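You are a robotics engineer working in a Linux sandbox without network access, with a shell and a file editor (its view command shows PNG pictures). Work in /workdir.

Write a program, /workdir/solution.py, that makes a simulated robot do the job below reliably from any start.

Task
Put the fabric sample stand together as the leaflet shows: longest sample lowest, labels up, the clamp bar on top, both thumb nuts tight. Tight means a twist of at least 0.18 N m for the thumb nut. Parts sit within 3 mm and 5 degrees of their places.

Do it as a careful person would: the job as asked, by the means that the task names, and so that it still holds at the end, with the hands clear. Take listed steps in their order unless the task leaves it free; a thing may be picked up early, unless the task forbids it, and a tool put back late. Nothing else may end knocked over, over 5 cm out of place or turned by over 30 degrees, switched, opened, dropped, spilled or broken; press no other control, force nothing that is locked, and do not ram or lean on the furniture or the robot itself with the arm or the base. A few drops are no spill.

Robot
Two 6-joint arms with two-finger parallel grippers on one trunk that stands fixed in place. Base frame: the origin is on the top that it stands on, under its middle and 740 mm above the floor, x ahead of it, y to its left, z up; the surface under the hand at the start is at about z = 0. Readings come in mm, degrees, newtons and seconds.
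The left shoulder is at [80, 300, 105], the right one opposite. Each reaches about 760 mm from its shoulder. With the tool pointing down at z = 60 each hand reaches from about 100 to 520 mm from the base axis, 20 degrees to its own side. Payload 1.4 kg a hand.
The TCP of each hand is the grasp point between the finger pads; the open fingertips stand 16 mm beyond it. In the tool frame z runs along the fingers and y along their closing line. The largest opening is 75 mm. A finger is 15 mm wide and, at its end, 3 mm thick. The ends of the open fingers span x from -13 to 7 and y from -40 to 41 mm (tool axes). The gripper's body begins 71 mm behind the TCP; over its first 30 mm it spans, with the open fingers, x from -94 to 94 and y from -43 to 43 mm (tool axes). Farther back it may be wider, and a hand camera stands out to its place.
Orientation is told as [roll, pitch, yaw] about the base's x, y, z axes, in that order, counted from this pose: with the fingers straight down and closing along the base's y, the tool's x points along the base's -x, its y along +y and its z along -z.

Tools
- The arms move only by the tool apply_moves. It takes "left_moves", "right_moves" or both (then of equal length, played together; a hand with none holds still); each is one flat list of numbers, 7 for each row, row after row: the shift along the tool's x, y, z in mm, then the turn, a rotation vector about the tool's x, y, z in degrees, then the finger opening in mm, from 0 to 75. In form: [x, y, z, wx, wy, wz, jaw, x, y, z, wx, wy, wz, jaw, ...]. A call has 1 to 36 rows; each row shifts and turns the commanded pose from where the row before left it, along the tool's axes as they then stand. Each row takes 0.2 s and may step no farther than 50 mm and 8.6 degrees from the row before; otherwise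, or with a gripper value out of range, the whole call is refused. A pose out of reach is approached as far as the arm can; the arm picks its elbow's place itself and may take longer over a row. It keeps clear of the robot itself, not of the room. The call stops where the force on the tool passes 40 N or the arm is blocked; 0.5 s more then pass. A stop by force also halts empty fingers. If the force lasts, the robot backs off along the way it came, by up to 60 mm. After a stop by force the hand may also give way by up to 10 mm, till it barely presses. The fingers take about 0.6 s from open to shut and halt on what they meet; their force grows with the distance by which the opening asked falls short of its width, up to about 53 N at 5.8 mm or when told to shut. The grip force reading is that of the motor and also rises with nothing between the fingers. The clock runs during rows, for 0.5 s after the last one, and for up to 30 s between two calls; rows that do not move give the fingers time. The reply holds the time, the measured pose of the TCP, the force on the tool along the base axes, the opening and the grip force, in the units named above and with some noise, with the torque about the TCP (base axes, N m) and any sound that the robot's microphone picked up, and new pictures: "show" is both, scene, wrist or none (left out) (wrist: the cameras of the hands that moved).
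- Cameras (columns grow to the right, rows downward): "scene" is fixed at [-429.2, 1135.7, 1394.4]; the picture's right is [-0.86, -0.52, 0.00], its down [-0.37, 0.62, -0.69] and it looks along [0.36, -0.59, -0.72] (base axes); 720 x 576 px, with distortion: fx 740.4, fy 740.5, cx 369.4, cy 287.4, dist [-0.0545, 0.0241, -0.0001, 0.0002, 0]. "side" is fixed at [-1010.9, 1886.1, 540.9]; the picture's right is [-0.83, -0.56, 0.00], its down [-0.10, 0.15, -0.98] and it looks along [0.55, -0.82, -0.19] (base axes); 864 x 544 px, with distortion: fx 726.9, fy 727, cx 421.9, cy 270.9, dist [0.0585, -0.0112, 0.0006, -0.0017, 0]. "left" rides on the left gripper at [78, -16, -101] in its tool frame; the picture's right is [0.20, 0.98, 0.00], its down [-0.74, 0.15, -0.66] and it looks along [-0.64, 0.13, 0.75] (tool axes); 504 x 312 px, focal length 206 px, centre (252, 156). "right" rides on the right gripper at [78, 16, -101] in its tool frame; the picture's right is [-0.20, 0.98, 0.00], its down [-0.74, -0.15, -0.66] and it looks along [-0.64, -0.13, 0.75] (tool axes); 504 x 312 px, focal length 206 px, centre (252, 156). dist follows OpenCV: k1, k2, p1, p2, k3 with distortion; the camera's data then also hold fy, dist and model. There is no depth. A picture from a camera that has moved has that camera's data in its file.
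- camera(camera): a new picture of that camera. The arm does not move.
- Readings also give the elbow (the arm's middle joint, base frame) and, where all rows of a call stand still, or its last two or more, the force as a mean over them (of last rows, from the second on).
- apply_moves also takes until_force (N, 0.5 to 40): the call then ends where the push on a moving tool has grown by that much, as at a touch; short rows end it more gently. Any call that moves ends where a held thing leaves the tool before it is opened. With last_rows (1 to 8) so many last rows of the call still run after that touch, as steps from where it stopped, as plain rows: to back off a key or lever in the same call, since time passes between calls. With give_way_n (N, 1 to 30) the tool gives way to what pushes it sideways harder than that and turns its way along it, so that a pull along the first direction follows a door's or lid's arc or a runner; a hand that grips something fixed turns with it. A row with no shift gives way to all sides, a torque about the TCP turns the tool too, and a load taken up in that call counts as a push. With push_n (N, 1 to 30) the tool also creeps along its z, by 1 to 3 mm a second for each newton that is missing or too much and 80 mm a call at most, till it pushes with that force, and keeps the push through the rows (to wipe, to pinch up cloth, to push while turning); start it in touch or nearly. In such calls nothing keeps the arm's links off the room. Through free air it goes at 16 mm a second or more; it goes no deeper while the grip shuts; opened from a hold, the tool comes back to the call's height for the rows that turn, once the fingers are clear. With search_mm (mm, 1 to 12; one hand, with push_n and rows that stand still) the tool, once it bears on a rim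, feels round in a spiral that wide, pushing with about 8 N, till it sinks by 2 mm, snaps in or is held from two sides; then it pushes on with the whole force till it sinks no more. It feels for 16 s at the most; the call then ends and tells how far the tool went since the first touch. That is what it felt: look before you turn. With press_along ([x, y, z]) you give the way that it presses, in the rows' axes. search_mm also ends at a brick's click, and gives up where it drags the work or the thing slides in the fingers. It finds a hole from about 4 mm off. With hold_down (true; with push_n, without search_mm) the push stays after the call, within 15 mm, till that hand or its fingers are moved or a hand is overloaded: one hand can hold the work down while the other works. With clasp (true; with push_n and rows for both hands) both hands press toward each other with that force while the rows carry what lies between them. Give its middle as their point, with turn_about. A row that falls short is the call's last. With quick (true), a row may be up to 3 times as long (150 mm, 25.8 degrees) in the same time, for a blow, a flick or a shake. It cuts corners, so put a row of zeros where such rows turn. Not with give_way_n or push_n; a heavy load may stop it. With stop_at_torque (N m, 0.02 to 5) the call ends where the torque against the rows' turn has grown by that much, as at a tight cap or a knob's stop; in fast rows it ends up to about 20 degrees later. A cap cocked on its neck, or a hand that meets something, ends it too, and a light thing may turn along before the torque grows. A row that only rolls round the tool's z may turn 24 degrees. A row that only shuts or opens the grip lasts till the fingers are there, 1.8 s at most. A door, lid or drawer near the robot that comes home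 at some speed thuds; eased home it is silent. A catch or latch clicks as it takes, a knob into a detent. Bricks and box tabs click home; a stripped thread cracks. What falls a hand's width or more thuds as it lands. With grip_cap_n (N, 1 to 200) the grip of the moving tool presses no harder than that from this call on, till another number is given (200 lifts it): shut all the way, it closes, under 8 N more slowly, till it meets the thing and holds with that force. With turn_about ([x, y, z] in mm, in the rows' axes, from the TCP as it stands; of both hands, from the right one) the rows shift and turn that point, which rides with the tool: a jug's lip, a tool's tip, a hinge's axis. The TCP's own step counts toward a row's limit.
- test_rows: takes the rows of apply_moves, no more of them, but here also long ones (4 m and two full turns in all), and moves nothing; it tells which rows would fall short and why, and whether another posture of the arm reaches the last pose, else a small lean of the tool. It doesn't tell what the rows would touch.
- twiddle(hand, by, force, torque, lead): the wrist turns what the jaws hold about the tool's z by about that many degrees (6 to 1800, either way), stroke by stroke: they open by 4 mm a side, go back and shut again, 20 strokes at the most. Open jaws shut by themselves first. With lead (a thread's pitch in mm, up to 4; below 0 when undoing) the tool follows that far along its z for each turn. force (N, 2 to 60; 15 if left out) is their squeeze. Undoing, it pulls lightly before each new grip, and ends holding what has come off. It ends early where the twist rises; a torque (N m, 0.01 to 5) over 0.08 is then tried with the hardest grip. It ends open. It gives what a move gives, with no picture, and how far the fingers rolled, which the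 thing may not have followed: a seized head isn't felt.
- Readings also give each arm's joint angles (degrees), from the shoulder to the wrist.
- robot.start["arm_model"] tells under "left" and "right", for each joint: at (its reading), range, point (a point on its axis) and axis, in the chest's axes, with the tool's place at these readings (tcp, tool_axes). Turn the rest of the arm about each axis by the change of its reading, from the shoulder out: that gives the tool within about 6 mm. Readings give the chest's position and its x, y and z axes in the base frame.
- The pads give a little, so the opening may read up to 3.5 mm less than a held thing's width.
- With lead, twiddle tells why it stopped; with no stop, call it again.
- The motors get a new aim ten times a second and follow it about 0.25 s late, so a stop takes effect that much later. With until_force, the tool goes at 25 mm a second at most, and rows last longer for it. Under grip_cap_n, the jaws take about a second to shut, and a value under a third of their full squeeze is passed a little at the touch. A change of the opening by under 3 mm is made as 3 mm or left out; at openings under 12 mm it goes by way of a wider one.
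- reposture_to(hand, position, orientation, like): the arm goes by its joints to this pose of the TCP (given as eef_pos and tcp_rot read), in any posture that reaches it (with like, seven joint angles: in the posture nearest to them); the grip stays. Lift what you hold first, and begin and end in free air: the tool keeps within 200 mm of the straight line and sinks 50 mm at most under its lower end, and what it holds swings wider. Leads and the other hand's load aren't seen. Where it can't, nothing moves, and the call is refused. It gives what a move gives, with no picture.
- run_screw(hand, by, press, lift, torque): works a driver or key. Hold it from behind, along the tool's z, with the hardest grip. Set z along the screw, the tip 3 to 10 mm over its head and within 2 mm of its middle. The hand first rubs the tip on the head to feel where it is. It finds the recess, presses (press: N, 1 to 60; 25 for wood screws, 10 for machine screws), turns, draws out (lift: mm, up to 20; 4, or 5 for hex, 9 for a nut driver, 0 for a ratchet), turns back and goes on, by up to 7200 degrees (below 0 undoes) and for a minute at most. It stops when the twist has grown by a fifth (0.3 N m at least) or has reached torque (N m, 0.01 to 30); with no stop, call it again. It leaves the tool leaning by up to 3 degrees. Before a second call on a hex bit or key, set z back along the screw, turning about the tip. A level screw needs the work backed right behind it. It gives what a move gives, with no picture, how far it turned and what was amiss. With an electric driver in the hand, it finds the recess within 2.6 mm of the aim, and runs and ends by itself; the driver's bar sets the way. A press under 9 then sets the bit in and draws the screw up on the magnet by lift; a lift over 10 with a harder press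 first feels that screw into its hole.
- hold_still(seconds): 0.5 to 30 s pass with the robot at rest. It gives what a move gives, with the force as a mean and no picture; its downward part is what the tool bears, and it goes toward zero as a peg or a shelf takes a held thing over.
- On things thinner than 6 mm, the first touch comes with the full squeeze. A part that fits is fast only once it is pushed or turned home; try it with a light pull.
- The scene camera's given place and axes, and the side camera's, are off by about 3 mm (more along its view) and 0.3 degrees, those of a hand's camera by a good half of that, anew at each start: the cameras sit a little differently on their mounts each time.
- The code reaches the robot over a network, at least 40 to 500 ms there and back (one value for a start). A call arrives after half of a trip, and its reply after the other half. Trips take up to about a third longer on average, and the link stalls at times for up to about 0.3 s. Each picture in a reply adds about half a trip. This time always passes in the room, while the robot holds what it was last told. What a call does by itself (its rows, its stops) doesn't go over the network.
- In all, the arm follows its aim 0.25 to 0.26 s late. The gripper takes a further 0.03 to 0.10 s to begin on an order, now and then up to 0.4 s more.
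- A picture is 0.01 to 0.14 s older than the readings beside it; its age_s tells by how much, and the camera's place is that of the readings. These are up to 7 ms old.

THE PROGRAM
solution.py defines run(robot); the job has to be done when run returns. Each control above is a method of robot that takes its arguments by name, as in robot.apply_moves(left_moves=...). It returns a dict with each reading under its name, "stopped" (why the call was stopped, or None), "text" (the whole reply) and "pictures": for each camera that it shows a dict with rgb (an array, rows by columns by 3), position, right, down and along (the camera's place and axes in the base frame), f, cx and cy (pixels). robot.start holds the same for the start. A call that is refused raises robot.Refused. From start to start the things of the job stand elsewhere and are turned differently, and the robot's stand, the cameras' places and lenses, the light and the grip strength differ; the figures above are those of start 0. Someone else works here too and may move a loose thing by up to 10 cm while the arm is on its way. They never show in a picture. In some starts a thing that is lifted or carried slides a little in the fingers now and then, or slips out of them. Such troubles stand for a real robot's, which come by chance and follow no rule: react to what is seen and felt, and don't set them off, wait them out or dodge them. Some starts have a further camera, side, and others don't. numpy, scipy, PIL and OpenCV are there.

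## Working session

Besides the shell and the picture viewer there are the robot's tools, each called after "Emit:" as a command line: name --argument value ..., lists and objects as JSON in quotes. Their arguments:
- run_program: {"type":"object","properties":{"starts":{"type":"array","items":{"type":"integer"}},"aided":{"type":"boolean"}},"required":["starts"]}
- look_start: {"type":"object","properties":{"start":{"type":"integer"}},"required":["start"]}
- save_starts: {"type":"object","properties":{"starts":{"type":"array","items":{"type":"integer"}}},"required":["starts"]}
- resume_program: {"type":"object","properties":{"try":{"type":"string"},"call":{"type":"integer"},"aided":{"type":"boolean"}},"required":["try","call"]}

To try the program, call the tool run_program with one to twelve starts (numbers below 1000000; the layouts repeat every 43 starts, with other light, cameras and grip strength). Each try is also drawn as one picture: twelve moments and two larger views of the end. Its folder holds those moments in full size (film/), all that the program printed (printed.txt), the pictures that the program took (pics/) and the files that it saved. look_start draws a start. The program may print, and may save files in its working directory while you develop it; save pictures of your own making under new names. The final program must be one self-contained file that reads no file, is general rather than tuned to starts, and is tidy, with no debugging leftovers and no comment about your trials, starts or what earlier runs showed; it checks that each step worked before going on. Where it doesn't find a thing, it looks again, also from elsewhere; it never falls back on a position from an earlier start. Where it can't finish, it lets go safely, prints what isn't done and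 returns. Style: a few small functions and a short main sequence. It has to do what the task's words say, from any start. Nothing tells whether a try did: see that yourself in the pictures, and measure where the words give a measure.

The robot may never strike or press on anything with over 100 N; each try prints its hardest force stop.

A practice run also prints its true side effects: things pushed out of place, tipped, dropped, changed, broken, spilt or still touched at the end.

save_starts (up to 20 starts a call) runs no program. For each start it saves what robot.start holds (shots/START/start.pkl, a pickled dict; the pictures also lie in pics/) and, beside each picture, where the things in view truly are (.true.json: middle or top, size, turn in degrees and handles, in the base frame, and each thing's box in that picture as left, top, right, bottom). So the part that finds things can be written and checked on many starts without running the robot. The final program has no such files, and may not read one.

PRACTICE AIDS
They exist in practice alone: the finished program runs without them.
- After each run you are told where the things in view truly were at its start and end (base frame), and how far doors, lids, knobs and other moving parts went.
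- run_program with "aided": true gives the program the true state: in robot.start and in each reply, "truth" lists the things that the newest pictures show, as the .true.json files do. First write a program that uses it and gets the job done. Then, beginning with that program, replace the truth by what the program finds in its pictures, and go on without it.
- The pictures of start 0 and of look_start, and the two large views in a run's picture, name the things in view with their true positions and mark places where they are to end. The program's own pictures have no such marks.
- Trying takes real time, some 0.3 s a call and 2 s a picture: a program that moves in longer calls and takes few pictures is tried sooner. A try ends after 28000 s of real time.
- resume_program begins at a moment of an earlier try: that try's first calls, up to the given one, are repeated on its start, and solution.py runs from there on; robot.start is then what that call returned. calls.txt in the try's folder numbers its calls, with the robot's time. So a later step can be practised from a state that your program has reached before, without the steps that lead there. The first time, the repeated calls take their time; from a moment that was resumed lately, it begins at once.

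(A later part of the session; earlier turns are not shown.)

```bash
cd /workdir; cat src/e_plan.py
```

```text
# ---------------------------------------------------------------- room to move

ROOM, CRUISE = 30.0, 140.0
BASE_SIZE = (92, 230, 64)
LEAFLET_TILT, LEAFLET_SIZE = 29.0, (420.0, 303.0)
FINGER_BALLS = np.array([[-10, 1.5, 14, 2], [5, 1.5, 14, 2], [-10, 4, 2, 5], [2, 4, 2, 5], [-14, 8, -18, 9],
                         [0, 8, -18, 9], [-22, 14, -45, 15], [-2, 14, -45, 15], [-48, 16, -55, 17],
                         [-78, 18, -64, 15]], float)
BODY_BALLS = np.array([[x, y, -86, 15] for x in (-78, -45, -12) for y in (-48, -16, 16, 48)]
                      + [[78, y, -101, 20] for y in (-16, 16)]
                      + [[35, 0, -105, 15], [-44, 0, -130, 38], [-44, 0, -175, 42]], float)
TABLE_SIZE, WALL_BEHIND, WALL_RIGHT = (860.0, 1200.0), 415.0, 595.0
WHOLE_HAND = np.array([[0, 0, -25, 52], [-44, 0, -100, 70], [65, 0, -101, 36], [-44, 0, -175, 45]], float)
POLE_BALLS = np.array([[0, 0, 0, 64], [0, 0, 35, 60], [0, 0, 85, 42], [-160, 0, 600, 40], [-165, 0, 680, 45]]
                      + [[-0.37 * rise, 0, 110 + rise, 30] for rise in range(0, 460, 40)]
                      + [[-100, y, 660, 55] for y in (-45, 0, 45)], float)


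def placed(frames, balls):
    """Balls (x, y, z, radius) carried by frames."""
    middles = apply(frames, balls[:, :3])
    return np.concatenate([middles, np.broadcast_to(balls[:, 3:], middles.shape[:-1] + (1,))], -1)


def part_balls(part):
    rim = part.outline(step=14)[0]
    points = np.r_[rim * (1 - part.size[2] / np.array(part.size)), rim[:len(rim) // 2] * [1, 0, 0]]
    return np.c_[points + UP * part.size[2] / 2, np.full(len(points), part.size[2] / 2)]


def hand_balls(jaw):
    finger = FINGER_BALLS + [0, jaw / 2, 0, 0]
    return np.r_[finger, finger * [1, -1, 1, 1], BODY_BALLS]


def link_balls(side, joints):
    """Balls over the elbow, the forearm and the wrist's motor."""
    points = arm_points(side, joints)
    shares = np.array([[0, 1, 0, 0], [0, 0.7, 0.3, 0], [0, 0.35, 0.65, 0], [0, 0, 1, 0]])
    forearm = points[..., 2, :] - points[..., 1, :]
    motor = points[..., 3, :] + 60 * forearm / norm(forearm, axis=-1, keepdims=True)
    middles = np.concatenate([shares @ points, motor[..., None, :]], -2)
    radii = np.broadcast_to([[65.0], [65], [50], [42], [45]], middles.shape[:-1] + (1,))
    return np.concatenate([middles, radii], -1)


def arm_balls(side, joints, carried):
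    return np.concatenate([placed(forward(side, joints), carried), link_balls(side, joints)], -2)


def whole_arm(side, joints):
    shoulder, elbow = arm_points(side, joints)[:2]
    return np.r_[np.linspace([*shoulder, 56], [*elbow, 38], 7), arm_balls(side, joints, WHOLE_HAND)]


def box(size, frame):
    """An obstacle: the frame of its middle, its half sizes, and a radius that rounds it."""
    return frame @ pose(UP * size[2] / 2), np.array(size) / 2, 0.0


def table(sunk=0.0):
    return box((4000, 4000, 200), pose((0, 0, -200 - sunk)))


def balls_as_obstacles(balls):
    return [(pose(ball[:3]), np.zeros(3), ball[3]) for ball in balls]


def board(leaflet):
    """The size and frame of the leaflet's board, from the frame of its lower edge."""
    return (4, *LEAFLET_SIZE), leaflet @ pose(turn=rot((0, LEAFLET_TILT, 0)))


def trunk():
    return balls_as_obstacles(POLE_BALLS + [0, 0, 0, 9]) + [box(BASE_SIZE, pose((*base, 0))) for base in BASES.values()]


def limbs(side, postures):
    """What an arm can meet of itself and of the other arm."""
    own_shoulder = [[*BASES[side], 100, 80], [*BASES[side], 170, 45]]
    return balls_as_obstacles(np.r_[own_shoulder, whole_arm(OTHER[side], postures[OTHER[side]])])


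def fixtures(world):
    """The robot's trunk and, once they are known, the walls, the posts and the leaflet."""
    things = trunk()
    if world.bench is not None:
        things += [box((200, 4000, 2000), world.bench @ pose((WALL_BEHIND + 100, 0, -100))),
                   box((4000, 200, 2000), world.bench @ pose((0, -WALL_RIGHT - 100, -100)))]
        things += [box((7, 7, z), world.frame(world.foot) @ pose((x, y, 0))) for x, y, z in POSTS]
    if world.leaflet is not None:
        things += [box(*board(world.leaflet)), box((190, LEAFLET_SIZE[0], 4), world.leaflet @ pose((93, 0, 0)))]
    return things


def obstacles(world, side=None, but=(), postures=None):
    """What the arm on this side has to keep clear of, with the other arm parked or as postures has it."""
    things = fixtures(world) + (limbs(side, postures or world.parked) if side else [])
    return things + [box(part.size, world.frame(part)) for part in world.on("table", "stand") if part not in but]


def clearance(balls, things):
    """The least gap between each set of balls and the obstacles, up to ROOM."""
    middles, gap = balls[..., :3].reshape(-1, 3), np.full(balls[..., 0].size, np.inf)
    for frame, half, radius in things:
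        reach = np.abs(frame[:3, :3]) @ half + radius + balls[..., 3].max() + ROOM
        near = np.flatnonzero(np.abs(middles[:, 0] - frame[0, 3]) < reach[0])
        near = near[(np.abs(middles[near, 1:] - frame[1:3, 3]) < reach[1:]).all(1)]
        beyond = np.abs((middles[near] - frame[:3, 3]) @ frame[:3, :3]) - half
        gap[near] = np.minimum(gap[near], norm(np.maximum(beyond, 0), axis=1) + np.minimum(beyond.max(1), 0) - radius)
    return np.minimum((gap.reshape(balls.shape[:-1]) - balls[..., 3]).min(-1), ROOM)


def parking(world, side):
    """Joints that hold an idle arm folded and swung as far outward as the walls allow."""
    options = FOLDED + np.sign(BASES[side][1]) * np.outer(range(50, -1, -10), SWING)
    return options[clearance(placed(forward(side, options), WHOLE_HAND), fixtures(world)).argmax()]


def strain(joints):
    """A cost that grows toward the ends of the joints' ranges and with a straight elbow."""
    margin = np.minimum(joints - JOINT_LOW, JOINT_HIGH - joints)
    cost = (np.maximum(0, 1 - margin / [15, 15, 40, 10, 15, 15])**2).sum(-1) + (joints[..., 5] / 200)**2
    return np.where(margin.min(-1) < 0, np.inf, cost)


def rate(side, tools, jaw=None, things=(), rise=20.0):
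    """The cost of coming down to these tool poses; endless where one is out of reach or blocked."""
    joints = inverse(side, tools)
    cost = strain(joints) + strain(inverse(side, raised(tools, rise))) / 2
    within = np.isfinite(cost)
    if things and within.any():
        gap = clearance(arm_balls(side, joints[within], hand_balls(jaw)), things)
        cost[within] += np.where(gap < 1, np.inf, 3 * np.maximum(0, 1 - gap / 12)**2)
    return cost


def crowding(world, side, tools, jaw):
    """A cost for poses near the robot's own body, which it keeps clear of by the readings of its motors."""
    joints = inverse(side, inv(world.stand(side)) @ tools)
    balls = arm_balls(side, joints - world.joint_error(side, joints, 0), hand_balls(jaw))
    gap = clearance(balls, trunk() + limbs(side, world.parked))
    return np.where(gap < -3, np.inf, 2 * np.maximum(0, 1 - gap / 15)**2)


def lifted(side, joints, height):
    """Joints with the tool that much higher: straight up as far as is easy, the rest by the shoulder."""
    tool = forward(side, joints)
    rises = np.linspace(0, height, 9)
    straight = inverse(side, np.array([raised(tool, rise) for rise in rises]))
    best = np.argmin(strain(straight) - rises / 60)
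    lever = norm(tool[:2, 3] - BASES[side]) - SHOULDER_OUT
    return (straight[best] if best else joints) - SHOULDER * np.degrees((height - rises[best]) / lever)


def detours(side, leave, arrive):
    """Lists of joint values to pass between these two: none, or ones with the hand drawn in and held high."""
    yield []
    for reach, (height, lean) in product((200, 290, 380), ((160, 12), (230, 30))):
        hub = inverse(side, tool_pose((*(BASES[side] + [reach, 0]), height), 0, lean))
        first, second = (np.r_[end[0], hub[1:5], end[5]] for end in (leave, arrive))
        yield from ([(first + second) / 2], [first, second], [first, first * (1 - ROLL), second * (1 - ROLL), second])


def route(world, side, start, goal, carried):
    """Joint values that lead from start to goal with the most room, or None; only its two ends may be tight."""
    things = obstacles(world, side, postures=world.postures) + [table()]
    levers = LEVERS + ROLL * np.radians(norm(carried[:, :2], axis=1).max())
    leaves, arrives = ([lifted(side, end, max(0, CRUISE - forward(side, end)[2, 3])), end] for end in (start, goal))
    for leave, arrive in product(leaves, arrives):
        paths, costs = [[goal]] + [[leave, *between, arrive, goal] for between in detours(side, leave, arrive)], []
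        for path in paths:
            joints = np.concatenate([np.linspace(here, there, int(norm((there - here) * levers) / 20) + 2)
                                     for here, there in zip([start, *path], path)])
            gap = clearance(arm_balls(side, joints, carried), things)
            gained = np.minimum(np.maximum.accumulate(gap), np.maximum.accumulate(gap[::-1])[::-1])
            if (gap >= gained - 1).all() and (gap < ROOM).sum() < 8:
                return path
            blocked, squeeze = (gap < np.minimum(3, np.minimum(gained, 1.5 * gained) - 2)).any(), 1 - gap / ROOM
            costs.append(np.inf if blocked else (1 + 20 * squeeze**2 + 200 * squeeze**5).sum())
        if np.isfinite(min(costs)):
            return paths[np.argmin(costs)]
    return None


# ---------------------------------------------------------------- grasps and plans

LEANS = (-16, -8, 0, 8, 15, 20, 24, 28, 33, 38)


@dataclass
class Plan:
    """Which arm takes a part how, and whether it mounts it, lays it down, drags it or turns it over."""
    cost: float
    action: str
    side: str
    grasp: np.ndarray
    target: np.ndarray


def grasps(part):
    """Tool poses in the part's frame, with their costs for carrying it and for mounting it."""
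    if part.kind == "nut":
        yaws, leans = np.array(list(product(range(0, 360, 15), LEANS))).T
        tools = [tool_pose(unit(yaw) * lean / 20, yaw, lean) for yaw, lean in zip(yaws, leans)]
        return np.array(tools) @ TIP, 0 * leans, ((leans - 12) / 25)**2
    reach = part.size[0] / 2 - 12
    alongs = np.linspace(-reach, reach, int(reach / 6) + 1)
    yaws, alongs, leans = np.array(list(product((0, 180), alongs, LEANS))).T
    tools = [tool_pose((along, 0, 0), yaw, lean) for yaw, along, lean in zip(yaws, alongs, leans)]
    past_hole = alongs * np.cos(np.radians(yaws)) - part.holes[0, 0]
    mounting = (past_hole / 45)**2 + ((leans - 18) / 20)**2
    return np.array(tools) @ TIP, (alongs / 70)**2 + (leans / 60)**2, mounting


def seats(world, part):
    """The frames that are right for the part on the stand, in the foot's frame."""
    mounted = world.on("stand")
    if part.kind == "nut":
        post = POSTS[-1 - sum(other.kind == "nut" for other in mounted)]
        return np.array([planar(*post[:2], yaw, post[2] - NUT_LEAD_IN) for yaw in range(0, 360, 15)])
    height = world.foot.size[2] + 0.6 + sum(other.size[2] for other in mounted)
    along = POSTS[1, 0] - part.holes[1, 0]
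    return np.array([planar(along, 0, yaw, height) for yaw in ((0, 180) if part.kind == "bar" else (0,))])


def mounting_costs(world, part, side, tools):
    """For each grasp the cost of mounting the part with it, and the seat that suits it best."""
    frames = seats(world, part)
    things = obstacles(world, side, but=[part, world.foot] + world.on("stand"))
    seated = world.frame(world.foot) @ frames[:, None] @ tools
    over_posts = raised(seated, POSTS[0, 2] + 15 - frames[0, 2, 3])
    cost = 2 * rate(side, over_posts, rise=8)
    if part.kind != "nut":
        cost += rate(side, seated, part.opening, things, rise=0) / 2
    return cost.min(0), frames[cost.argmin(0)]


def free_spots(world, part):
    """Frames on the table where the part would lie clear of everything."""
    yaws = range(0, 360, 20) if part.kind != "nut" else (0,)
    spots = np.array([planar(*spot) for spot in product(range(140, 520, 25), range(-475, 500, 25), yaws)])
    corners = apply(spots, np.array(list(product((-0.5, 0.5), (-0.5, 0.5), (0,)))) * part.size)
    on_table = (np.abs(apply(inv(world.bench), corners)[..., :2]) < np.array(TABLE_SIZE) / 2 - 50).all((1, 2))
    spots, things = spots[on_table & (corners[..., 0].min(-1) > 60)], obstacles(world, but=[part])
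    if world.foot.where == "lost":
        things.append(box(np.add(world.foot.size, [150, 150, 0]), world.frame(world.foot)))
    spots = spots[clearance(placed(spots, np.array([[0, 0, 4, part.size[1] / 2]])), things) > 10]
    return spots[clearance(placed(spots, part_balls(part)), things) > 14]


def over_stand(world, start, goals):
    """Whether the straight ways from start to the goals lead over the stand."""
    start, goals = (frames[..., :3, 3] * [1, 1, 0] + UP for frames in (start, goals))
    return crosses_box(start, goals, world.foot.size, world.frame(world.foot), 10)


def transfers(world, part, tools, pick, mount):
    """Plans that lay the part on a free spot from which it can be mounted."""
    spots, things = free_spots(world, part), {side: obstacles(world, side, but=[part]) for side in BASES}

    def cheapest(costs, check_room):
        best = {side: np.argsort(costs[side])[:14] for side in BASES}
        totals = np.hstack([costs[side][best[side]] + rate(side, spots[:, None] @ tools[best[side]], part.opening,
                                                           things[side] if check_room else ()) for side in BASES])
        choices = [(side, tools[index]) for side in BASES for index in best[side]]
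        return totals.min(1), [choices[k] for k in totals.argmin(1)]

    if len(spots):
        spots = spots[np.argsort(cheapest(pick, False)[0] + np.minimum(cheapest(mount, False)[0], 20))[:250]]
        (laying, choices), taking = cheapest(pick, True), cheapest(mount, True)[0]
        costs = 2.5 + laying + np.minimum(taking, 20) + over_stand(world, world.frame(part), spots)
        for spot, cost, choice in zip(spots, costs, choices):
            yield Plan(cost, "lay", *choice, spot)


def pressings(world, part, side, spot, things):
    """Tool poses that press the shut fingers on a spot of the part's face, with their costs; a flat hand slides."""
    leans, rolls = np.array(list(product((15, 25, 35, 42, 54), (0, -90, 90, -105, 105)))).T
    hands = np.array([tool_pose((0, 0, 0), 0, lean) @ planar(-5 * (roll == 0), 0, roll) @ TIP
                      for lean, roll in zip(leans, rolls)])
    point = apply(world.frame(part), [spot + UP * part.size[2]])[0]
    tools = pose(point, rot(UP * heading(point[:2] - BASES[side]))) @ hands
    cost = rate(side, tools, 0, things, rise=0) + crowding(world, side, tools, 0) + reluctance(part, tools)
    return tools, cost + leans / 100 + 8 * (leans > 45)


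def drags(world, part):
    """Plans that draw a flat part toward an arm."""
    frame, balls, rim = world.frame(part), part_balls(part), part.outline(step=30)[0]
    for side, (inset, risk), edge in product(BASES, ((14, 0), (7, 1)), rim):
        things, spot = obstacles(world, side, but=[part]), edge * (1 - np.array([2, 2, 0]) * inset / part.size)
        tools, cost = pressings(world, part, side, spot, things + [table()])
        outward = apply(frame, [spot])[0, :2] - BASES[side]
        least_gap = min(8, clearance(placed(frame, balls), things) - 1)
        for veer in (0, -20, 20) if np.isfinite(cost.min()) else ():
            for way in np.arange(30, norm(outward) - 380, 30):
                shift = pose(-way * unit(heading(outward) + veer))
                if clearance(placed(shift @ frame, balls), things) < least_gap:
                    break
                total = cost + rate(side, shift @ tools, 0, things + [table()]) + risk + abs(veer) / 40
                yield Plan(9 + total.min() + (norm(outward) - way - 380) / 40, "drag", side,
                           inv(frame) @ tools[total.argmin()], shift @ frame)


def freeings(world, part):
    """Plans that draw a flat part away from what leaves no room for a finger beside it."""
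    frame, shifts = world.frame(part), np.array([pose(45 * unit(angle)) for angle in range(0, 360, 15)])
    balls, things = part_balls(part), obstacles(world, but=[part])
    gaps = clearance(placed(shifts @ frame, balls)[:, :, None], things)
    best = np.argmax(gaps.min(1) + gaps.mean(1))
    if clearance(placed(frame, balls), things) < min(24, gaps[best].min() - 3):
        for side, along, across in product(BASES, (0, -20, 20, -40, 40), (0, -12, 12)):
            things = obstacles(world, side, but=[part]) + [table()]
            tools, cost = pressings(world, part, side, np.array([along, across, 0]), things)
            cost += rate(side, shifts[best] @ tools, 0, things) + abs(along) / 30 + abs(across) / 30
            yield Plan(8 + cost.min(), "drag", side, inv(frame) @ tools[cost.argmin()], shifts[best] @ frame)


def turnings(world, nut):
    """Plans that grip a nut in any way that the room allows and set it down as nearly upright as the wrist can."""
    yaws, leans, cants = np.array(list(product(range(0, 360, 15), range(-42, 43, 14), (0, -12, 12, -24, 24)))).T
    hands = np.array([tool_pose((0, 0, 0), yaw, lean) @ pose(turn=rot((cant, 0, 0))) @ raised(TIP, 3)
                      for yaw, lean, cant in zip(yaws, leans, cants)])
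    frame, level, jaw = world.frame(nut), hands[cants == 0], nut.opening
    picks = pose(nut.middle(frame)) @ hands
    lays = raised(free_spots(world, nut)[::7, None], 14) @ level
    ahead, across, along = (nut.axis @ picks[:, :3, :3]).T
    upright = (np.outer(ahead, level[:, 2, 0]) + np.outer(along, level[:, 2, 2])) / np.hypot(ahead, along)[:, None]
    landing = np.interp(upright, np.cos(np.radians([115, 108, 90, 70, 55, 48, 20])), [99, 14, 10, 12, 99, 3, 0])
    for side in BASES:
        things = obstacles(world, side, [nut])
        pick = rate(side, picks, jaw, things + [table(5)]) + crowding(world, side, picks, jaw)
        pick += reluctance(nut, picks) + (across / 0.3)**4 + (cants / 30)**2
        lay = rate(side, lays, jaw, things + [table(5)]) + norm(lays[..., :2, 3] - [300, 0], axis=-1) / 200
        total = pick[:, None] + lay.min(0) + landing
        first, second = np.unravel_index(total.argmin(), total.shape)
        yield Plan(9 + total.min(), "turn", side, inv(frame) @ picks[first], lays[lay[:, second].argmin(), second])


def reluctance(part, tools):
    """A cost for tool poses like those that have been tried on the part in vain."""
    return sum(2 * np.exp(-(norm(tools[:, :3, 3] - tried[:3, 3], axis=1) / 25)**2
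                          - (norm(tools[:, :3, :3] - tried[:3, :3], axis=(1, 2)) / 0.6)**2) for tried in part.tried)


def vantage(world, nut, views, last_side):
    """An arm and a tool pose from which its camera has a free sight of the nut, unlike that of the views."""
    middle, options = nut.middle(world.frame(nut)), []
    yaws, leans, heights = np.array(list(product(range(0, 360, 15), (0, 15, 30, 40), (65, 110)))).T
    tools = np.array([tool_pose(middle + UP * height, yaw, lean) for yaw, lean, height in zip(yaws, leans, heights)])
    for side in BASES:
        eyes = (tools @ world.mounts[side])[:, :3, 3]
        cost = rate(side, tools, 75, obstacles(world, side), 0) + reluctance(nut, tools) + 3 * (side != last_side)
        cost += 8 * np.any([crosses_box(middle, eyes, *blocker) for blocker in world.blockers(nut)], axis=0)
        for view in views:
            cost += 8 * np.exp(-(wrap(heading(eyes - middle) - heading(view.camera[:3, 3] - middle)) / 50)**2)
        cost += ((leans - 25) / 20)**2 + heights / 25
        options.append((cost.min(), side, tools[cost.argmin()]))
    cost, side, tool = min(options, key=lambda option: option[0])
    if np.isinf(cost):
        raise Trouble(f"neither arm can get near the {nut.name}")
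    return side, tool


def picking_costs(world, part, tools):
    """For each arm the costs of these grasps; the fingers open less widely where only that leaves them room."""
    picks = world.frame(part) @ tools
    for leeway in (18.0, 9.0, 18.0):
        part.leeway, costs = leeway, {}
        for side in BASES:
            things = obstacles(world, side, [part]) + [table(12)]
            costs[side] = rate(side, raised(picks, 3 * part.fallen), part.opening, things) + 99 * (part.axis[2] < 0.9)
            costs[side] += reluctance(part, picks) + crowding(world, side, picks, part.size[1] + 18)
        if min(cost.min() for cost in costs.values()) < 99:
            break
    return costs


def plan_for(world, part):
    """The best plan that mounts the part or brings it nearer to that, or None."""
    tools, carrying, mounting = grasps(part)
    pick, plans, mount = picking_costs(world, part, tools), [], {}
    for side in BASES:
        cost, seat = mounting_costs(world, part, side, tools)
        pick[side], mount[side] = pick[side] + carrying, carrying + cost + mounting
        total = pick[side] + cost + mounting
        plans.append(Plan(total.min(), "mount", side, tools[total.argmin()], seat[total.argmin()]))
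    if min(plan.cost for plan in plans) > 3.5:
        plans += transfers(world, part, tools, pick, mount)
    if min(plan.cost for plan in plans) > 9:
        if part.kind == "nut":
            plans += turnings(world, part)
        elif world.height(part) < 24:
            plans += [*freeings(world, part), *drags(world, part)]
    best = min(plans, key=lambda plan: plan.cost)
    return best if best.cost < 99 else None
```

```bash
cd /workdir; cat src/f_arm.py src/h_skills.py
```

```text
# ---------------------------------------------------------------- the arms

DEAD_BAND = np.array([0.25, 0.9, 0.65, 0.8, 0.75, 0.75])
SOFTNESS = np.array([0.041, 0.041, 0.041, 0.16, 0.16, 0.16])


class Arm:
    """One arm, driven in joint space with a lead that makes up for the friction in its joints."""

    def __init__(self, robot, world, side):
        self.robot, self.world, self.side = robot, world, side
        self.reply = robot.start
        self.restart()
        self.way, self.slack, self.trim = np.zeros((3, 6))
        self.jaw, self.margin = 75.0, 0
        self.part = self.hold = None

    def sensed(self, name):
        return self.reply[f"{self.side}_{name}"]

    @property
    def readings(self):
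        return inverse(self.side, read_pose(self.reply, self.side))

    @property
    def joints(self):
        """Where the links truly stand."""
        return self.readings + self.world.joint_error(self.side, self.readings, self.slack)

    @property
    def tool(self):
        return self.world.stand(self.side) @ forward(self.side, self.joints)

    @property
    def load(self):
        """The frame of the part in the hand."""
        return self.tool @ self.hold

    def solve(self, poses):
        return inverse(self.side, inv(self.world.stand(self.side)) @ poses)

    def spaced(self, aims, step):
        """Joint values that lead from the command through the aims in rows that the robot accepts."""
        path = [self.aim]
        for aim in aims:
            for count in range(1, 200):
                joints = np.linspace(path[-1], aim, count + 1)
                poses = forward(self.side, joints)
                rows = inv(poses[:-1]) @ poses[1:]
                if norm(rows[:, :3, 3], axis=1).max() <= step and norm(rotvec(rows[:, :3, :3]), axis=1).max() <= 8.4:
                    break
            path += list(joints[1:])
        return np.array(path[1:])

    def kept_clear(self, aims):
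        """The aims, pushed aside where the robot would refuse them as too near to its own body."""
        body, hand = trunk() + limbs(self.side, self.world.postures), hand_balls(max(self.jaw, self.sensed("width")))
        pushes = np.array([pose(2 * unit(angle)) for angle in range(0, 360, 45)])
        for _ in range(4 + self.margin):
            near = np.flatnonzero(clearance(arm_balls(self.side, aims, hand), body) < self.margin)
            if len(near):
                options = inverse(self.side, pushes[:, None] @ forward(self.side, aims[near]))
                best = clearance(arm_balls(self.side, options, hand), body).argmax(0)
                aims[near] = options[best, range(len(near))]
        return aims

    def row_to(self, aim):
        """The row that takes the command to these joints, rounded as the robot rounds it."""
        change = inv(self.command) @ forward(self.side, aim)
        shift, turn = change[:3, 3].round(1), rotvec(change[:3, :3]).round(2)
        self.aim, self.command = aim, self.command @ pose(shift, rot(turn))
        return [*shift.tolist(), *turn.tolist(), float(self.jaw)]

    def restart(self):
        self.aim, self.command = self.readings, read_pose(self.reply, self.side)

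    def play(self, aims, step=45.0, rest=1):
        """Send the command through these joint values."""
        aims = self.spaced(np.clip([*aims, *[aims[-1]] * rest], -JOINT_ENDS, JOINT_ENDS), step)
        aims = self.spaced(self.kept_clear(aims), step + 3)
        for stretch in np.array_split(aims, -(-len(aims) // 36)):
            rows = [number for aim in stretch for number in self.row_to(aim)]
            self.reply = self.robot.apply_moves(**{self.side + "_moves": rows})
            self.world.postures[self.side] = self.readings
            if self.reply["stopped"] or "out of reach" in self.reply["text"]:
                self.restart()
                self.margin += 6 * ("would meet" in self.reply["text"])
                raise Trouble(f"the {self.side} arm was stopped")

    def sync(self):
        """Make sure of the commanded pose; the hand has to be in free air."""
        self.restart()
        self.margin = 0
        self.reply = self.robot.reposture_to(hand=self.side, position=self.sensed("eef_pos"),
                                             orientation=self.sensed("tcp_rot"))

    def move(self, path, **options):
        """Bring the links through these angles."""
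        aims, passed = [], [self.readings]
        for before, after in zip([self.joints, *path], path):
            self.way = np.where(abs(after - before) * LEVERS > 0.3, np.sign(after - before), self.way)
            passed.append(after - self.world.joint_error(self.side, after, self.way))
            aims.append(passed[-1] + self.way * DEAD_BAND + self.trim)
        self.play(aims, **options)
        self.track(passed[:-1])

    def track(self, passed):
        """Follow the play in the gears along the readings passed."""
        for change in np.diff([*passed, self.readings], axis=0):
            self.slack = np.clip(self.slack + change / BACKLASH.max(), -1, 1)

    def travel(self, goal):
        """Go to these joint values by a free route."""
        carried = hand_balls(self.jaw if self.part is None else self.part.size[1])
        if self.part:
            carried = np.r_[carried, placed(self.hold, part_balls(self.part))]
        path = route(self.world, self.side, self.joints, goal, carried)
        if path is None:
            raise Trouble(f"the {self.side} arm has no free way")
        self.trim[:] = 0
        self.move(path, rest=3)

    def above(self, target, height):
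        return lifted(self.side, self.solve(target), height)

    def rise(self, height):
        self.move([lifted(self.side, self.joints, height * share) for share in (0.3, 0.6, 1)], step=15)

    def line(self, target, spacing=25.0, **options):
        """Move the tool straight to the target."""
        start = self.tool
        twist = twist_between(start, target)
        count = int(max(norm(twist[:3]) / spacing, norm(twist[3:]) / 8)) + 1
        self.move(self.solve(np.array([nudged(start, twist * (k + 1) / count) for k in range(count)])), **options)

    def hover(self, target, rise=10.0):
        """Come to the target from above, each joint always from the same side, and learn from what is missed."""
        goal, above = self.solve(target), self.above(target, rise)
        way = np.where(abs(goal - above) * LEVERS > 4, np.sign(goal - above), 1)
        back = above - way * np.maximum(0, 4 / LEVERS - way * (goal - above))
        self.move([above, back, back, (back + goal) / 2, goal])
        self.trim += (0.5 - 0.2 * SHOULDER) * np.clip(goal - self.joints, -1.5, 1.5)

    def dip(self, depth):
        """Lower the tool by the shoulder alone, which leaves its place over the stand as it is."""
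        start = self.readings
        lever = norm(self.tool[:2, 3] - BASES[self.side]) - SHOULDER_OUT
        self.play([start + self.trim + SHOULDER * (np.degrees(depth / lever) + DEAD_BAND)], step=5)
        self.track([start])

    def pressing(self, target, force):
        """Joints that make the tool press down with this force where it is held at the target."""
        joints = self.solve(target)
        return joints - force * SOFTNESS * sensitivity(lambda joints: forward(self.side, joints), joints)[2]

    def grip(self, jaw):
        self.jaw = jaw
        self.play([self.aim], rest=2)

    def grips(self, part):
        return abs(self.sensed("width") - part.size[1] + 1.2) < 2.5

    def look(self):
        picture = self.robot.camera(camera=self.side)["pictures"][self.side]
        return self.world.view(self.side, picture, self.sensed("width"), self.slack)
# ---------------------------------------------------------------- skills

STROKE, TIGHT, PRESS = 45.0, 0.35, 5.0


def fingertips(tool):
    """The level frame between the fingertips, with y along their closing line."""
    return pose(apply(tool, [FINGERTIP * UP])[0], rot((0, 0, heading(tool[:3, 1]) - 90)))


def borne_out(view, part, frame, slack):
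    """Whether the view has a part in the hand at frame: its holes, or a nut's rims, within slack."""
    if part.kind == "nut":
        return (np.abs(match_edges(view, part, frame, [], 3)[2]) < slack + 0.5).sum() > 8
    misses = [min(norm(np.diff(pair, axis=0)), norm(np.diff(view.project(pair)[0], axis=0)))
              for pair in match_holes(view, part, frame, [])]
    share = support(view, part, frame, [])[1]
    return np.mean(misses) < slack and share > 0.45 if misses else share > 0.8


def held_frame(view, part, expected, spread):
    """Where the view has the part that should be in the hand about there, or None."""
    tips = fingertips(view.tool)
    for scale, radii in ((1, (4, 3, 2, 2)), (3, (16, 12, 8, 5, 3, 2, 2))):
        frame = fit_frame(view, part, expected, tips, scale * spread, radii)
        if borne_out(view, part, frame, 1.5):
            return frame
    return None


def see(arm):
    """Look from the hand, check what it holds, and return the parts that show on the table."""
    view, part = arm.look(), arm.part
    if part:
        frame = view.tool @ arm.hold
        if not borne_out(view, part, frame, 0.7):
            frame = held_frame(view, part, frame, SLIP_ERROR)
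        if frame is None:
            raise Trouble(f"the {part.name} doesn't show in the hand as it should")
        arm.hold = inv(view.tool) @ frame
        rim, normals = part.outline()
        view.cover(apply(frame, np.r_[rim + normals, rim + normals + UP * part.size[2]]))
    return observe(arm.world, view)


def approach(arm, part, grasp):
    """Bring the hand over its place on the part, by sight, and return that place."""
    world = arm.world
    for height in (90, 32):
        expected = world.frame(part) @ grasp
        arm.travel(arm.above(expected, height))
        seen = part in see(arm)
        if part.where != "table" or norm(twist_between(expected, world.frame(part) @ grasp)) > 15:
            raise Trouble(f"the {part.name} has been moved")
    if not seen:
        part.where, part.fallen = "lost", part.fallen or len(part.tried) > 1
        raise Trouble(f"the {part.name} isn't where it was")
    return poise(arm, world.frame(part) @ grasp, part.size[2] + 7)


def poise(arm, target, height):
    """Bring the hand to rest right over the target, and return that."""
    for _ in range(3):
        arm.hover(raised(target, height))
        if norm(twist_between(target, arm.tool)[:2]) < 2.5:
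            break
    return target


def take(arm, part, grasp):
    """Grip the part with the fingertips on the table, and lift it."""
    arm.jaw = part.opening
    part.tried += (arm.world.frame(part) @ grasp,)
    target = approach(arm, part, grasp)
    arm.line(raised(target, 2 if part.kind == "nut" else -3), spacing=5)
    if arm.tool[2, 3] > target[2, 3] + part.size[2] * 0.4 + 3.3:
        raise Trouble(f"the fingers didn't get down beside the {part.name}")
    arm.grip(0)
    view = arm.look()
    tips, lying = fingertips(view.tool), arm.world.frame(part)
    aside = tips[:3, 1] * (tips[:3, 1] @ (target - view.tool)[:3, 3])
    frame = held_frame(view, part, pose(-aside) @ lying, GRIP_ERROR)
    if frame is None or not arm.grips(part):
        raise Trouble(f"the fingers didn't close on the {part.name} as they should")
    arm.part, arm.hold, part.where, part.tried = part, inv(view.tool) @ frame, "hand", ()
    arm.rise(max(40, POSTS[0, 2] + 20 - frame[2, 3]) if frame[2, 3] > 14 else 40)
    part.fallen = False


def let_go(arm, frame, where, spread):
    part, arm.part = arm.part, None
    arm.world.place(part, frame, where, spread)
    arm.grip(part.opening + 2)


def lay(arm, spot):
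    """Put the part in the hand down on the table."""
    arm.travel(arm.above(spot @ inv(arm.hold), 40))
    with suppress(Trouble):
        see(arm)
    taken = clearance(placed(spot, part_balls(arm.part)), obstacles(arm.world)) < 3
    if taken or np.isinf(strain(arm.solve(spot @ inv(arm.hold)))):
        raise Trouble(f"the {arm.part.name} can't be laid down there")
    arm.line(raised(spot, 12) @ inv(arm.hold))
    arm.line(raised(spot, -6) @ inv(arm.hold), spacing=5)
    let_go(arm, arm.load, "table", 4.0)
    arm.rise(40)


def drag(arm, part, grasp, spot):
    """Press the shut fingers on the part and draw it toward the spot."""
    arm.jaw = 0.0
    part.tried += (arm.world.frame(part) @ grasp,)
    start = approach(arm, part, grasp)
    shift = twist_between(arm.world.frame(part), spot) * [1, 1, 0, 0, 0, 0]
    arm.move([arm.pressing(start, PRESS)], step=5, rest=2)
    arm.move([arm.pressing(nudged(start, shift * share), PRESS) for share in np.linspace(0, 1, 9)], step=10)
    arm.world.place(part, arm.tool @ inv(grasp), spread=25.0)
    arm.rise(40)


def turn(arm, nut, grasp, release):
    """Grip a nut that lies badly, and let it go with the tool at release, so that it tips onto a better face."""
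    arm.jaw, target = nut.opening, arm.world.frame(nut) @ grasp
    nut.tried += (target,)
    arm.travel(arm.above(target, 50))
    arm.line(poise(arm, target, 28), spacing=5)
    arm.grip(0)
    if not arm.grips(nut):
        raise Trouble(f"the fingers didn't close on the {nut.name} as they should")
    arm.part, arm.hold, nut.where, nut.tried = nut, inv(grasp), "hand", ()
    arm.rise(40)
    arm.travel(arm.above(release, 40))
    arm.line(raised(release, 12))
    arm.line(raised(release, -4), spacing=5)
    let_go(arm, planar(*fingertips(arm.tool)[:2, 3], 0), "table", 10.0)
    arm.rise(40)


def line_up(arm, seat):
    """Measure the stand and the part in the hand from beside the posts; return the part's frame on their tops."""
    world = arm.world
    on_top, choice = raised(seat, POSTS[0, 2] - seat[2, 3]), np.arange(6) // 2 / 4
    for _ in range(4):
        foot = world.frame(world.foot)
        stations = np.array([foot @ pose((-back, aside, 16)) @ on_top @ inv(arm.hold)
                             for back, aside in product((0, 25, 50), (-105, 105))])
        cost = rate(arm.side, stations, 0, obstacles(world, arm.side), rise=0)
        best = np.argmin(choice + cost + 1.5 * over_stand(world, arm.load, stations @ arm.hold))
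        arm.travel(arm.solve(stations[best]))
        if not any(part is world.foot or part.where == "stand" for part in see(arm)):
            choice[best % 2::2] += 1
            choice[best] += 5
        elif norm(twist_between(foot, world.frame(world.foot))) < 10:
            return world.frame(world.foot) @ on_top
    world.foot.where = "lost"
    raise Trouble("the foot isn't where it was")


def offset(arm, top):
    """How far the holes of the part in the hand are from the tops of the posts."""
    anchor = np.zeros((1, 3)) if arm.part.kind == "nut" else arm.part.holes * [1, 1, 0]
    return (apply(arm.load, anchor) - apply(top, anchor)).mean(0)


def tap(arm, top, aim):
    """Let the part down on the posts at this offset; return where it met them and how low it got."""
    for _ in range(4):
        arm.hover(pose((*aim, 10)) @ top @ inv(arm.hold))
        over = offset(arm, top)
        if norm(over[:2] - aim) < 1.3 and abs(twist_between(top, arm.load)[5]) < 0.7:
            break
    arm.dip(over[2] + 11)
    return np.r_[over[:2], offset(arm, top)[2]]


def thread(arm, top, doubt, taps):
    """Tap the part where its holes most likely lie over the posts till it sinks; return its frame at their tops."""
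    steps = np.arange(-7, 7.1, 0.25)
    grid = np.stack(np.meshgrid(steps, steps), -1)
    chance = np.exp(-0.5 * (grid**2).sum(-1) / doubt**2)
    rim = tap(arm, top, 6 * arm.tool[:2, 1])[2]
    for _ in range(taps):
        best = np.unravel_index(cv2.GaussianBlur(chance, (0, 0), 2).argmax(), chance.shape)
        *spot, height = tap(arm, top, grid[best])
        if height < rim - 3.5:
            return pose((*offset(arm, top)[:2], rim)) @ top
        chance *= 1 - 0.85 * np.exp(-(norm(grid - spot, axis=-1) / 0.9)**4)
        rim += (height - rim) / 4
    return None


def lower(arm, top, depth):
    """Let the part down the posts, with a wiggle that takes it past the steps below their threads."""
    hole, phase = top @ pose(arm.part.holes[0] * [1, 1, 0]), np.linspace(0, 2 * np.pi, 33)[1:, None]
    grasp = inv(hole) @ top @ inv(arm.hold)
    wiggle, descent = np.sin(phase * [2, 3, 0, 0, 0, 4]) * [2.2, 2.2, 0, 0, 0, 3], (8 + 1.6 * phase) * np.eye(6)[2]
    for vigour in np.linspace(1, 1.5, 6):
        arm.move(arm.solve(np.array([nudged(hole, twist) for twist in vigour * (wiggle - descent)]) @ grasp))
        arm.line(raised(hole, -23 * vigour) @ grasp, spacing=6)
        if offset(arm, top)[2] < -16:
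            arm.line(raised(hole, -depth - 3) @ grasp, spacing=6)
            if offset(arm, top)[2] < 9 - depth:
                return
            break
        arm.line(raised(hole, -9) @ grasp)
    raise Trouble(f"the {arm.part.name} sticks on the posts")


def mount(arm, seat):
    """Thread the part in the hand onto the posts and let it down to its seat."""
    world, part, depth = arm.world, arm.part, POSTS[0, 2] - seat[2, 3]
    for doubt, taps in ((1.3, 10), (2.2, 20), (3.5, 30)):
        top = line_up(arm, seat)
        arm.line(raised(top, 20) @ inv(arm.hold))
        top = thread(arm, top, doubt, taps)
        if top is not None:
            break
        arm.rise(25)
    else:
        raise Trouble(f"the {part.name} didn't go onto the posts")
    if part.kind != "nut":
        lower(arm, top, depth)
    let_go(arm, world.frame(world.foot) @ seat, "stand", 1.0)
    arm.line(raised(arm.tool, depth + 15))


def stroke_path(arm, centre):
    """Joints that turn the hand clockwise about a nut, with the lean that is easiest."""
    ahead, options = heading(centre[:2] - BASES[arm.side]), []
    for lean in (12, 16, 20, 24, 28, 32):
        tools = [planar(*centre[:2], ahead + angle, centre[2]) @ tool_pose((lean / 12, 0, 0), 0, lean) @ TIP
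                 for angle in np.linspace(STROKE, -STROKE, 13)]
        options.append(arm.solve(np.array(tools)))
    return min(options, key=lambda joints: strain(joints).max() + norm(joints[0, 4]) / 40)


def tighten(arm, nut):
    """Turn the nut down stroke by stroke till it resists; its twist is read four times in each stroke."""
    arm.jaw = 44.0
    arm.travel(lifted(arm.side, stroke_path(arm, arm.world.frame(nut)[:3, 3])[0], 35))
    see(arm)
    for stroke in range(45):
        centre = arm.world.frame(nut)[:3, 3] + 5 * UP
        path = stroke_path(arm, centre)
        arm.move(path[::-1] if stroke else path[:1])
        arm.grip(0)
        if not arm.grips(nut):
            nut.fallen = True
            arm.world.place(nut, pose(centre), "lost")
            raise Trouble(f"the {nut.name} isn't on its post")
        for quarter in np.split(stroke_path(arm, centre - 3 * UP)[1:], 4):
            arm.move(quarter, rest=0)
            nut.tight = arm.sensed("moment")[2] > TIGHT
            if nut.tight:
                arm.grip(44)
                return arm.rise(30)
        arm.grip(44)
        arm.world.state[nut.slot][2] = max(arm.world.height(nut) - 0.25, POSTS[0, 2] - 12)
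    raise Trouble(f"the {nut.name} doesn't get tight")


def recover(arm):
    """Get the hand into free air, and lay down what it still holds."""
    world, part = arm.world, arm.part
    if part and arm.sensed("width") < part.size[1] - 8:
        part.fallen = True
        world.place(part, arm.load, "lost")
        arm.part = part = None
    if part is None and arm.jaw == 0:
        arm.grip(min(arm.sensed("width") + 18, 75))
    arm.rise(np.clip(CRUISE - arm.tool[2, 3], 5, 40 if part is None else 100))
    arm.sync()
    if part:
        spots = free_spots(world, part)
        cost = rate(arm.side, spots @ inv(arm.hold), part.opening, obstacles(world, arm.side))
        lay(arm, spots[np.argmin(cost + norm(spots[:, :2, 3] - arm.load[:2, 3], axis=1) / 300)])
```

```bash
cd /workdir; cat src/i_job.py; cat x/dev.py; cat x/exp_drop.py; ls t x
```

```text
# ---------------------------------------------------------------- the job

NEAR_LOOKOUTS = [(25, 200, 15), (0, 190, 10), (55, 230, 12)]
FAR_LOOKOUTS = [(90, 190, 10), (-25, 200, 15), (-60, 190, 10), (-5, 300, 15), (35, 320, 20), (75, 300, 15),
                (-40, 320, 20), (0, 400, 28)]
BASE_LOOKOUTS = [(swing, 190, 12, -100) for swing in (15, -30, -60, -90)] + [(-60, 190, 12, 100)]


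class Job:
    """The two arms at work on one stand."""

    def __init__(self, robot):
        self.robot, self.world = robot, World(robot.start)
        self.arms = {side: Arm(robot, self.world, side) for side in BASES}
        self.arm = None

    def use(self, side):
        if self.arm is not self.arms[side]:
            self.arm = self.arms[side]
            self.arm.sync()
        return self.arm

    def park(self, side):
        if norm(self.arms[side].joints - self.world.parked[side]) > 8:
            self.use(side).travel(self.world.parked[side])

    def call(self, side):
        """The arm on this side, with the other one out of its way."""
        self.park(OTHER[side])
        return self.use(side)

    def overview(self):
        view = self.world.view("scene", self.robot.camera(camera="scene")["pictures"]["scene"])
        observe(self.world, view)
        return view

    def look_from(self, side, joints):
        arm = self.call(side)
        arm.jaw = 75.0
        arm.travel(joints)
        view = arm.look()
        observe(self.world, view)
        return view

    def survey(self):
        """Find the foot, and by it the walls and the leaflet, without reaching out."""
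        world, views = self.world, [self.overview()]
        for side in BASES:
            self.park(side)
        views.append(self.overview())
        for entry in NEAR_LOOKOUTS:
            for side in BASES:
                views += [self.look_from(side, lookout(side, *entry)), self.overview()]
            if world.foot.where == "table":
                world.bench = world.frame(world.foot)
                world.leaflet = find_leaflet(world, views)
                if world.leaflet is not None:
                    break
        else:
            raise Trouble("the foot or the leaflet is nowhere to be seen")
        for part, view in product(world.on("table"), views):
            if crosses_box(view.camera[:3, 3], world.frame(part)[None, :3, 3], *board(world.leaflet)):
                part.where = "lost"
        world.parked = {side: parking(world, side) for side in BASES}
        self.overview()

    def search(self, parts):
        """Look from one place after another, near where they were last seen first, till these parts are found."""
        world = self.world
        entries = NEAR_LOOKOUTS + FAR_LOOKOUTS + BASE_LOOKOUTS
        places = [(side, lookout(side, *entry)) for entry in entries for side in BASES]
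        places = [(side, joints) for side, joints in places
                  if clearance(arm_balls(side, joints, hand_balls(75)), obstacles(world, side)) > 15]
        while places and (lost := [part for part in parts if part.where == "lost"]):
            misses = [norm(forward(*place)[:2, 3] - world.frame(lost[0])[:2, 3]) for place in places]
            self.attempt(self.look_from, *places.pop(np.argmin(misses)))
            self.overview()

    def attempt(self, step, *arguments):
        """Try a step; if it goes wrong, get the hand free and empty. Return what the step returns, or None."""
        try:
            return step(*arguments)
        except (Trouble, self.robot.Refused) as trouble:
            print(trouble)
        for _ in range(3):
            with suppress(Trouble, self.robot.Refused):
                return recover(self.arm)
        raise Trouble(f"the {self.arm.side} arm can't get free")

    def inspect(self, nut):
        """Look at a nut from three sides to learn how it lies."""
        world, views = self.world, []
        for _ in range(3):
            side, tool = vantage(world, nut, views, self.arm.side)
            nut.tried += (tool,)
            views.append(self.look_from(side, self.arms[side].solve(tool)))
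        found = attitude(views, nut.middle(world.frame(nut)))
        if found is None:
            nut.where = "lost"
            raise Trouble(f"the {nut.name} isn't where it was")
        middle, nut.axis = found
        nut.fallen = middle[2] > 11
        world.place(nut, pose(middle - UP * nut.size[2] / 2), spread=3.0)

    def advance(self, part, again):
        """Mount the part, or bring it to where it can be mounted from."""
        if again and part.kind == "nut":
            self.inspect(part)
        plan = plan_for(self.world, part)
        if plan is None:
            part.where = "lost"
            raise Trouble(f"neither arm can get at the {part.name}")
        arm = self.call(plan.side)
        if plan.action in ("drag", "turn"):
            return (drag if plan.action == "drag" else turn)(arm, part, plan.grasp, plan.target)
        take(arm, part, plan.grasp)
        (mount if plan.action == "mount" else lay)(arm, plan.target)

    def fasten(self, nut):
        centre = self.world.frame(nut)[:3, 3]
        side = min(BASES, key=lambda side: strain(stroke_path(self.arms[side], centre)).max() + (side != self.arm.side))
        tighten(self.call(side), nut)

    def assemble(self, part):
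        """Go on till the part is on the stand, and a nut tight."""
        foot = self.world.foot
        for attempt in range(16):
            self.search([foot, part])
            if "lost" not in (foot.where, part.where):
                self.attempt(*((self.fasten, part) if part.where == "stand" else (self.advance, part, attempt > 0)))
            if part.done:
                return
        raise Trouble(f"the {part.name} can't be fitted")


def lookout(side, swing, reach, lean, roll=0):
    """Joints that hold the hand's camera over the table; swing and roll count toward the other arm."""
    yaw, roll = (swing, roll) if side == "right" else (-swing, -roll)
    return inverse(side, tool_pose([*BASES[side], 190] + reach * unit(yaw), yaw, lean)) + roll * ROLL


def run(robot):
    job = Job(robot)
    parts = job.world.parts[1:]
    try:
        job.survey()
        job.search(parts)
        for part in parts:
            job.assemble(part)
        print("The stand is put together and both thumb nuts are tight.")
    except (Trouble, robot.Refused) as trouble:
        print(f"Not finished: {trouble}. Still to be fitted:", ", ".join(part.name for part in parts if not part.done))
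    with suppress(Trouble):
        job.attempt(job.park, job.arm.side)
# development hooks: logging around the skills
import sys;sys.path.insert(0,'/workdir')
import lib,pickle,time,traceback
from devlog import Logged
np.set_printoptions(precision=1,suppress=True,linewidth=200)
R=None;T0=time.time();JOB=[]
def true_of(part):
    for e in R.log[::-1][:3]:
        if 'truth' in e['reply']:
            return [(t['centre'],t['yaw'],t['tilt']) for t in e['reply']['truth'] if t['size'][1]==part.size[0] or part.kind=='nut' and 'nut' in t['name']]
    return ''
def hook(name,after=None,before=None,owner=None):
    f=getattr(owner,name) if owner else globals()[name]
    def g(*a,**k):
        if before: before(*a,**k)
        r=f(*a,**k)
        if after: after(r,*a,**k)
        return r
    setattr(owner,name,g) if owner else globals().__setitem__(name,g)
def xyz(F): return np.r_[F[:3,3],heading(F[:3,0])]
LAST={}
def seen(r,w,v):
    it=[(p,w.frame(p)) for p in w.on('table','stand')]+([LAST.pop('held')] if 'held' in LAST else [])
    cv2.imwrite(f'd{R.n:04d}.jpg',lib.draw(v,it,1 if v.name=='scene' else 2,True)[...,::-1])
    t=twist_between(LAST['cam'],v.camera)
    R.say('  obs',v.name,f'dcam {norm(t[:3]):.1f} {norm(t[3:]):.1f}',' '.join(p.name[:4]+('' if p in r else '?') for p in w.parts if p in r or p in w.in_view(v)),'| lost',' '.join(p.name[:4] for p in w.on('lost')))
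hook('observe',seen,lambda w,v:(LAST.update(cam=v.camera),lib.dump_view(w,v,f'o{R.n:04d}.pkl')))
_fit=fit_frame
def fit_frame(*a,**k):
    LAST['fit']=r=_fit(*a,**k);return r
def held(r,v,p,h,sp):
    F=LAST['fit'];LAST['held']=(p,F)
    R.say('  held' if r is not None else '  HELD-BAD','d',(np.kron(np.eye(2),fingertips(v.tool)[:3,:3].T)@twist_between(h,F)),np.round(support(v,p,F,[]),2),'holes',len(match_holes(v,p,F,[])),'tip',apply(inv(F)@v.tool,[[0,0,16]])[0],'load',xyz(F),true_of(p))
    if r is None: cv2.imwrite(f'd{R.n:04d}.jpg',lib.draw(v,[LAST.pop('held')],2,True)[...,::-1])
hook('held_frame',held,lambda v,p,h,sp:lib.dump_view(JOB[0].world,v,f'h{R.n:04d}.pkl',part=JOB[0].world.parts.index(p),expected=h))
hook('place',None,lambda w,p,F,where='table',spread=15.:spread==60 and p.where!='lost' and R.say('  REPLACE',p.name,twist_between(w.frame(p),F)),owner=World)
hook('plan_for',lambda r,w,p:R.say(f'PLAN t={time.time()-T0:.0f}',p.name,xyz(w.frame(p)),r and (r.action,r.side,round(float(r.cost),1),xyz(r.grasp@inv(TIP)),round(np.degrees(np.arccos(-r.grasp[2,2]))),xyz(r.target))))
hook('tap',lambda r,a,top,aim:R.say('  tap',np.array(aim),r,'hov z',round(LAST['hz'],1),'rot',twist_between(top,a.load)[3:],'F',a.sensed('ft_force')))
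hook('thread',lambda r,a,top,*k:R.say(' threaded',a.side,a.part.name,r if r is None else (r-top)[:3,3],'q',a.joints,'load',xyz(a.load),true_of(a.part)))
hook('approach',lambda r,a,p,g:R.say(' over',twist_between(r,a.tool),xyz(a.world.frame(p)),true_of(p)))
hook('grip',lambda r,a,j,**k:j or R.say('  grip',a.sensed('width'),a.sensed('finger_force'),'tip',apply(a.tool,[[0,0,16]])[0],'F',a.sensed('ft_force'),'M',a.sensed('moment')),lambda a,j,**k:j and R.say('  open M',a.sensed('moment'),a.sensed('ft_force'),a.sensed('width')),owner=Arm)
hook('let_go',None,lambda a,F,*k:R.say(' let go',xyz(a.load),xyz(F),true_of(a.part)))
hook('find_leaflet',lambda r,w,v:R.say('LEAFLET',r is not None and xyz(r),'foot',xyz(w.bench)))
hook('dip',None,lambda a,d:LAST.update(hz=d-11),owner=Arm)
hook('__init__',lambda r,j,rb:JOB.append(j),owner=Job)
LIMIT=2700
def keep(j,*a):
    if time.time()-T0>LIMIT or R.troubles>14: raise RuntimeError('dev limit')
    w=j.world;pickle.dump(dict(n=R.n,world={k:v for k,v in vars(w).items() if k not in('parts','foot')},parts=[vars(p) for p in w.parts],arm=j.arm and j.arm.side,
      arms={s:{**{k:v for k,v in vars(a).items() if k not in('robot','world','part','reply')},'part':a.part and w.parts.index(a.part)} for s,a in j.arms.items()}),open(f'ck{R.n:04d}.pkl','wb'))
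hook('attempt',None,keep,owner=Job)
_init=Trouble.__init__
def _t(s,*a): _init(s,*a);R.troubles+=1;R.say('TROUBLE',*a)
Trouble.__init__=_t
def restore(j,f):
    d=pickle.load(open(f,'rb'));w=j.world;vars(w).update(d['world'])
    for p,v in zip(w.parts,d['parts']): vars(p).update({k:x for k,x in v.items() if k not in('size','colour')})
    for s,v in d['arms'].items(): vars(j.arms[s]).update(v);j.arms[s].part=v['part'] and w.parts[v['part']]
    j.arm=d['arm'] and j.arms[d['arm']];R.n=d['n']
main=run
def run(robot):
    global R
    R=Logged(robot);R.troubles=0
    try: main(R)
    except Exception: R.say(traceback.format_exc());print(traceback.format_exc()[-600:])
    finally:
        R.say(f'END t={time.time()-T0:.0f} clock',R.log[-1]['reply'].get('clock'),[(s,JOB[0].world.state[JOB[0].world.slots[s]][:6]) for s in BASES]);R.dump()
hook('attitude',lambda r,v,m:R.say('  ATTITUDE',len(v),r and (r[0],(r[1]*10).round()),true_of(JOB[0].world.parts[-1])))
def _route(r,w,side,start,goal,car):
    if r is None: return R.say('  ROUTE none',start,goal)
    J=np.concatenate([np.linspace(a,b,int(norm((b-a)*(LEVERS+2*ROLL))/10)+2) for a,b in zip([start,*r],r)])
    g=clearance(arm_balls(side,J,car),obstacles(w,side,postures=w.postures)+[table()])
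    if g.min()<min(g[0],g[-1],14)-2 or g.min()<-3: R.say('  ROUTE tight',len(r),round(g.min()),'ends',g[[0,-1]])
hook('route',_route)
import os
RNG=np.random.default_rng(int(os.getcwd().split('start')[-1]))
BUDGET={};FUSE=[None];LIMIT=3300
_take=take
def take(arm,part,grasp):
    left=BUDGET.setdefault(part.name,1 if part.kind=="nut" else int(RNG.random()<0.4))
    FUSE[0]=int(RNG.integers(3,30)) if left else None
    _take(arm,part,grasp)
_play=Arm.play
def play(arm,aims,step=45.0,rest=1):
    if arm.part and FUSE[0] is not None:
        rows=arm.spaced(np.clip([*aims,*[aims[-1]]*rest],-JOINT_ENDS,JOINT_ENDS),step)
        if len(rows)>FUSE[0]:
            k,FUSE[0]=FUSE[0],None;BUDGET[arm.part.name]-=1
            _play(arm,rows[:max(k,1)],step,0)
            if arm.part.kind=='nut' and arm.tool[2,3]>110 and RNG.random()<0.8:
                _play(arm,[arm.aim+[0,0,0,-RNG.uniform(0,30),RNG.uniform(-50,50),0]])
            R.say('DROP',arm.part.name,xyz(arm.load))
            arm.jaw=70.;_play(arm,[arm.aim],rest=3);arm.jaw=0.
            R.say('   fell',true_of(arm.part));R.troubles-=1
            arm.reply=dict(arm.reply);arm.reply[arm.side+'_width']=0.;arm.jaw=70.
            raise Trouble('dropped '+arm.part.name[:5])
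        FUSE[0]-=len(rows)
    _play(arm,aims,step,rest)
Arm.play=play
def tighten(arm,nut):
    nut.tight=True;R.say('SKIP tighten',true_of(nut))
t:
ag.py
att.py
att2.py
att3.py
att4.py
attset.pkl
attset.py
ba.py
ba2.py
base.py
base2.py
base3.py
base4.py
body.py
c.py
calls.py
cam.py
cam2.py
cam3.py
cam4.py
catch.py
col.py
cover.py
cover2.py
creep.py
crop.py
d5.py
d6.py
det.py
det2.py
det3.py
det4.py
drag.py
drops.py
ed.py
ekf.py
err.pkl
err.py
err2.py
eyesa.pkl
eyesb.pkl
eyeset.py
fall.py
fallset.pkl
fallset.py
fd.py
flipview.py
fr.py
fr2.py
fs.py
fs2.py
h.py
hb.py
hh.py
hold.py
hold2.py
hole.py
hole2.py
hole3.py
keep.py
kp.py
lf.py
lf2.py
look.py
lostfoot.py
low.py
lowexp.py
mont.py
moved.py
n37.py
n37b.py
nut.py
nutcrop.py
oldroute.py
path.py
pl.py
plan.py
pole.py
q.py
q1.py
q2.py
r264.py
r477.py
rect.py
rect2.py
routeends.py
routes0.pkl
routes43.pkl
routeset.py
routetest.py
rt.py
s.sh
safe.py
slips.py
slips2.py
stat.py
steepview.py
stick.py
stiff.py
sv.py
sv2.py
sv3.py
taps.py
top.py
topag.py
turnpl.py
why.py

x:
a0.py
a1.py
common.py
dev.py
e1.py
e10.py
e2.py
e3.py
e4.py
e5.py
e6.py
e7.py
e8.py
e9.py
exp_drop.py
exp_lower.py
exp_stop.py
nuts.py
probe.py
s1.py
```

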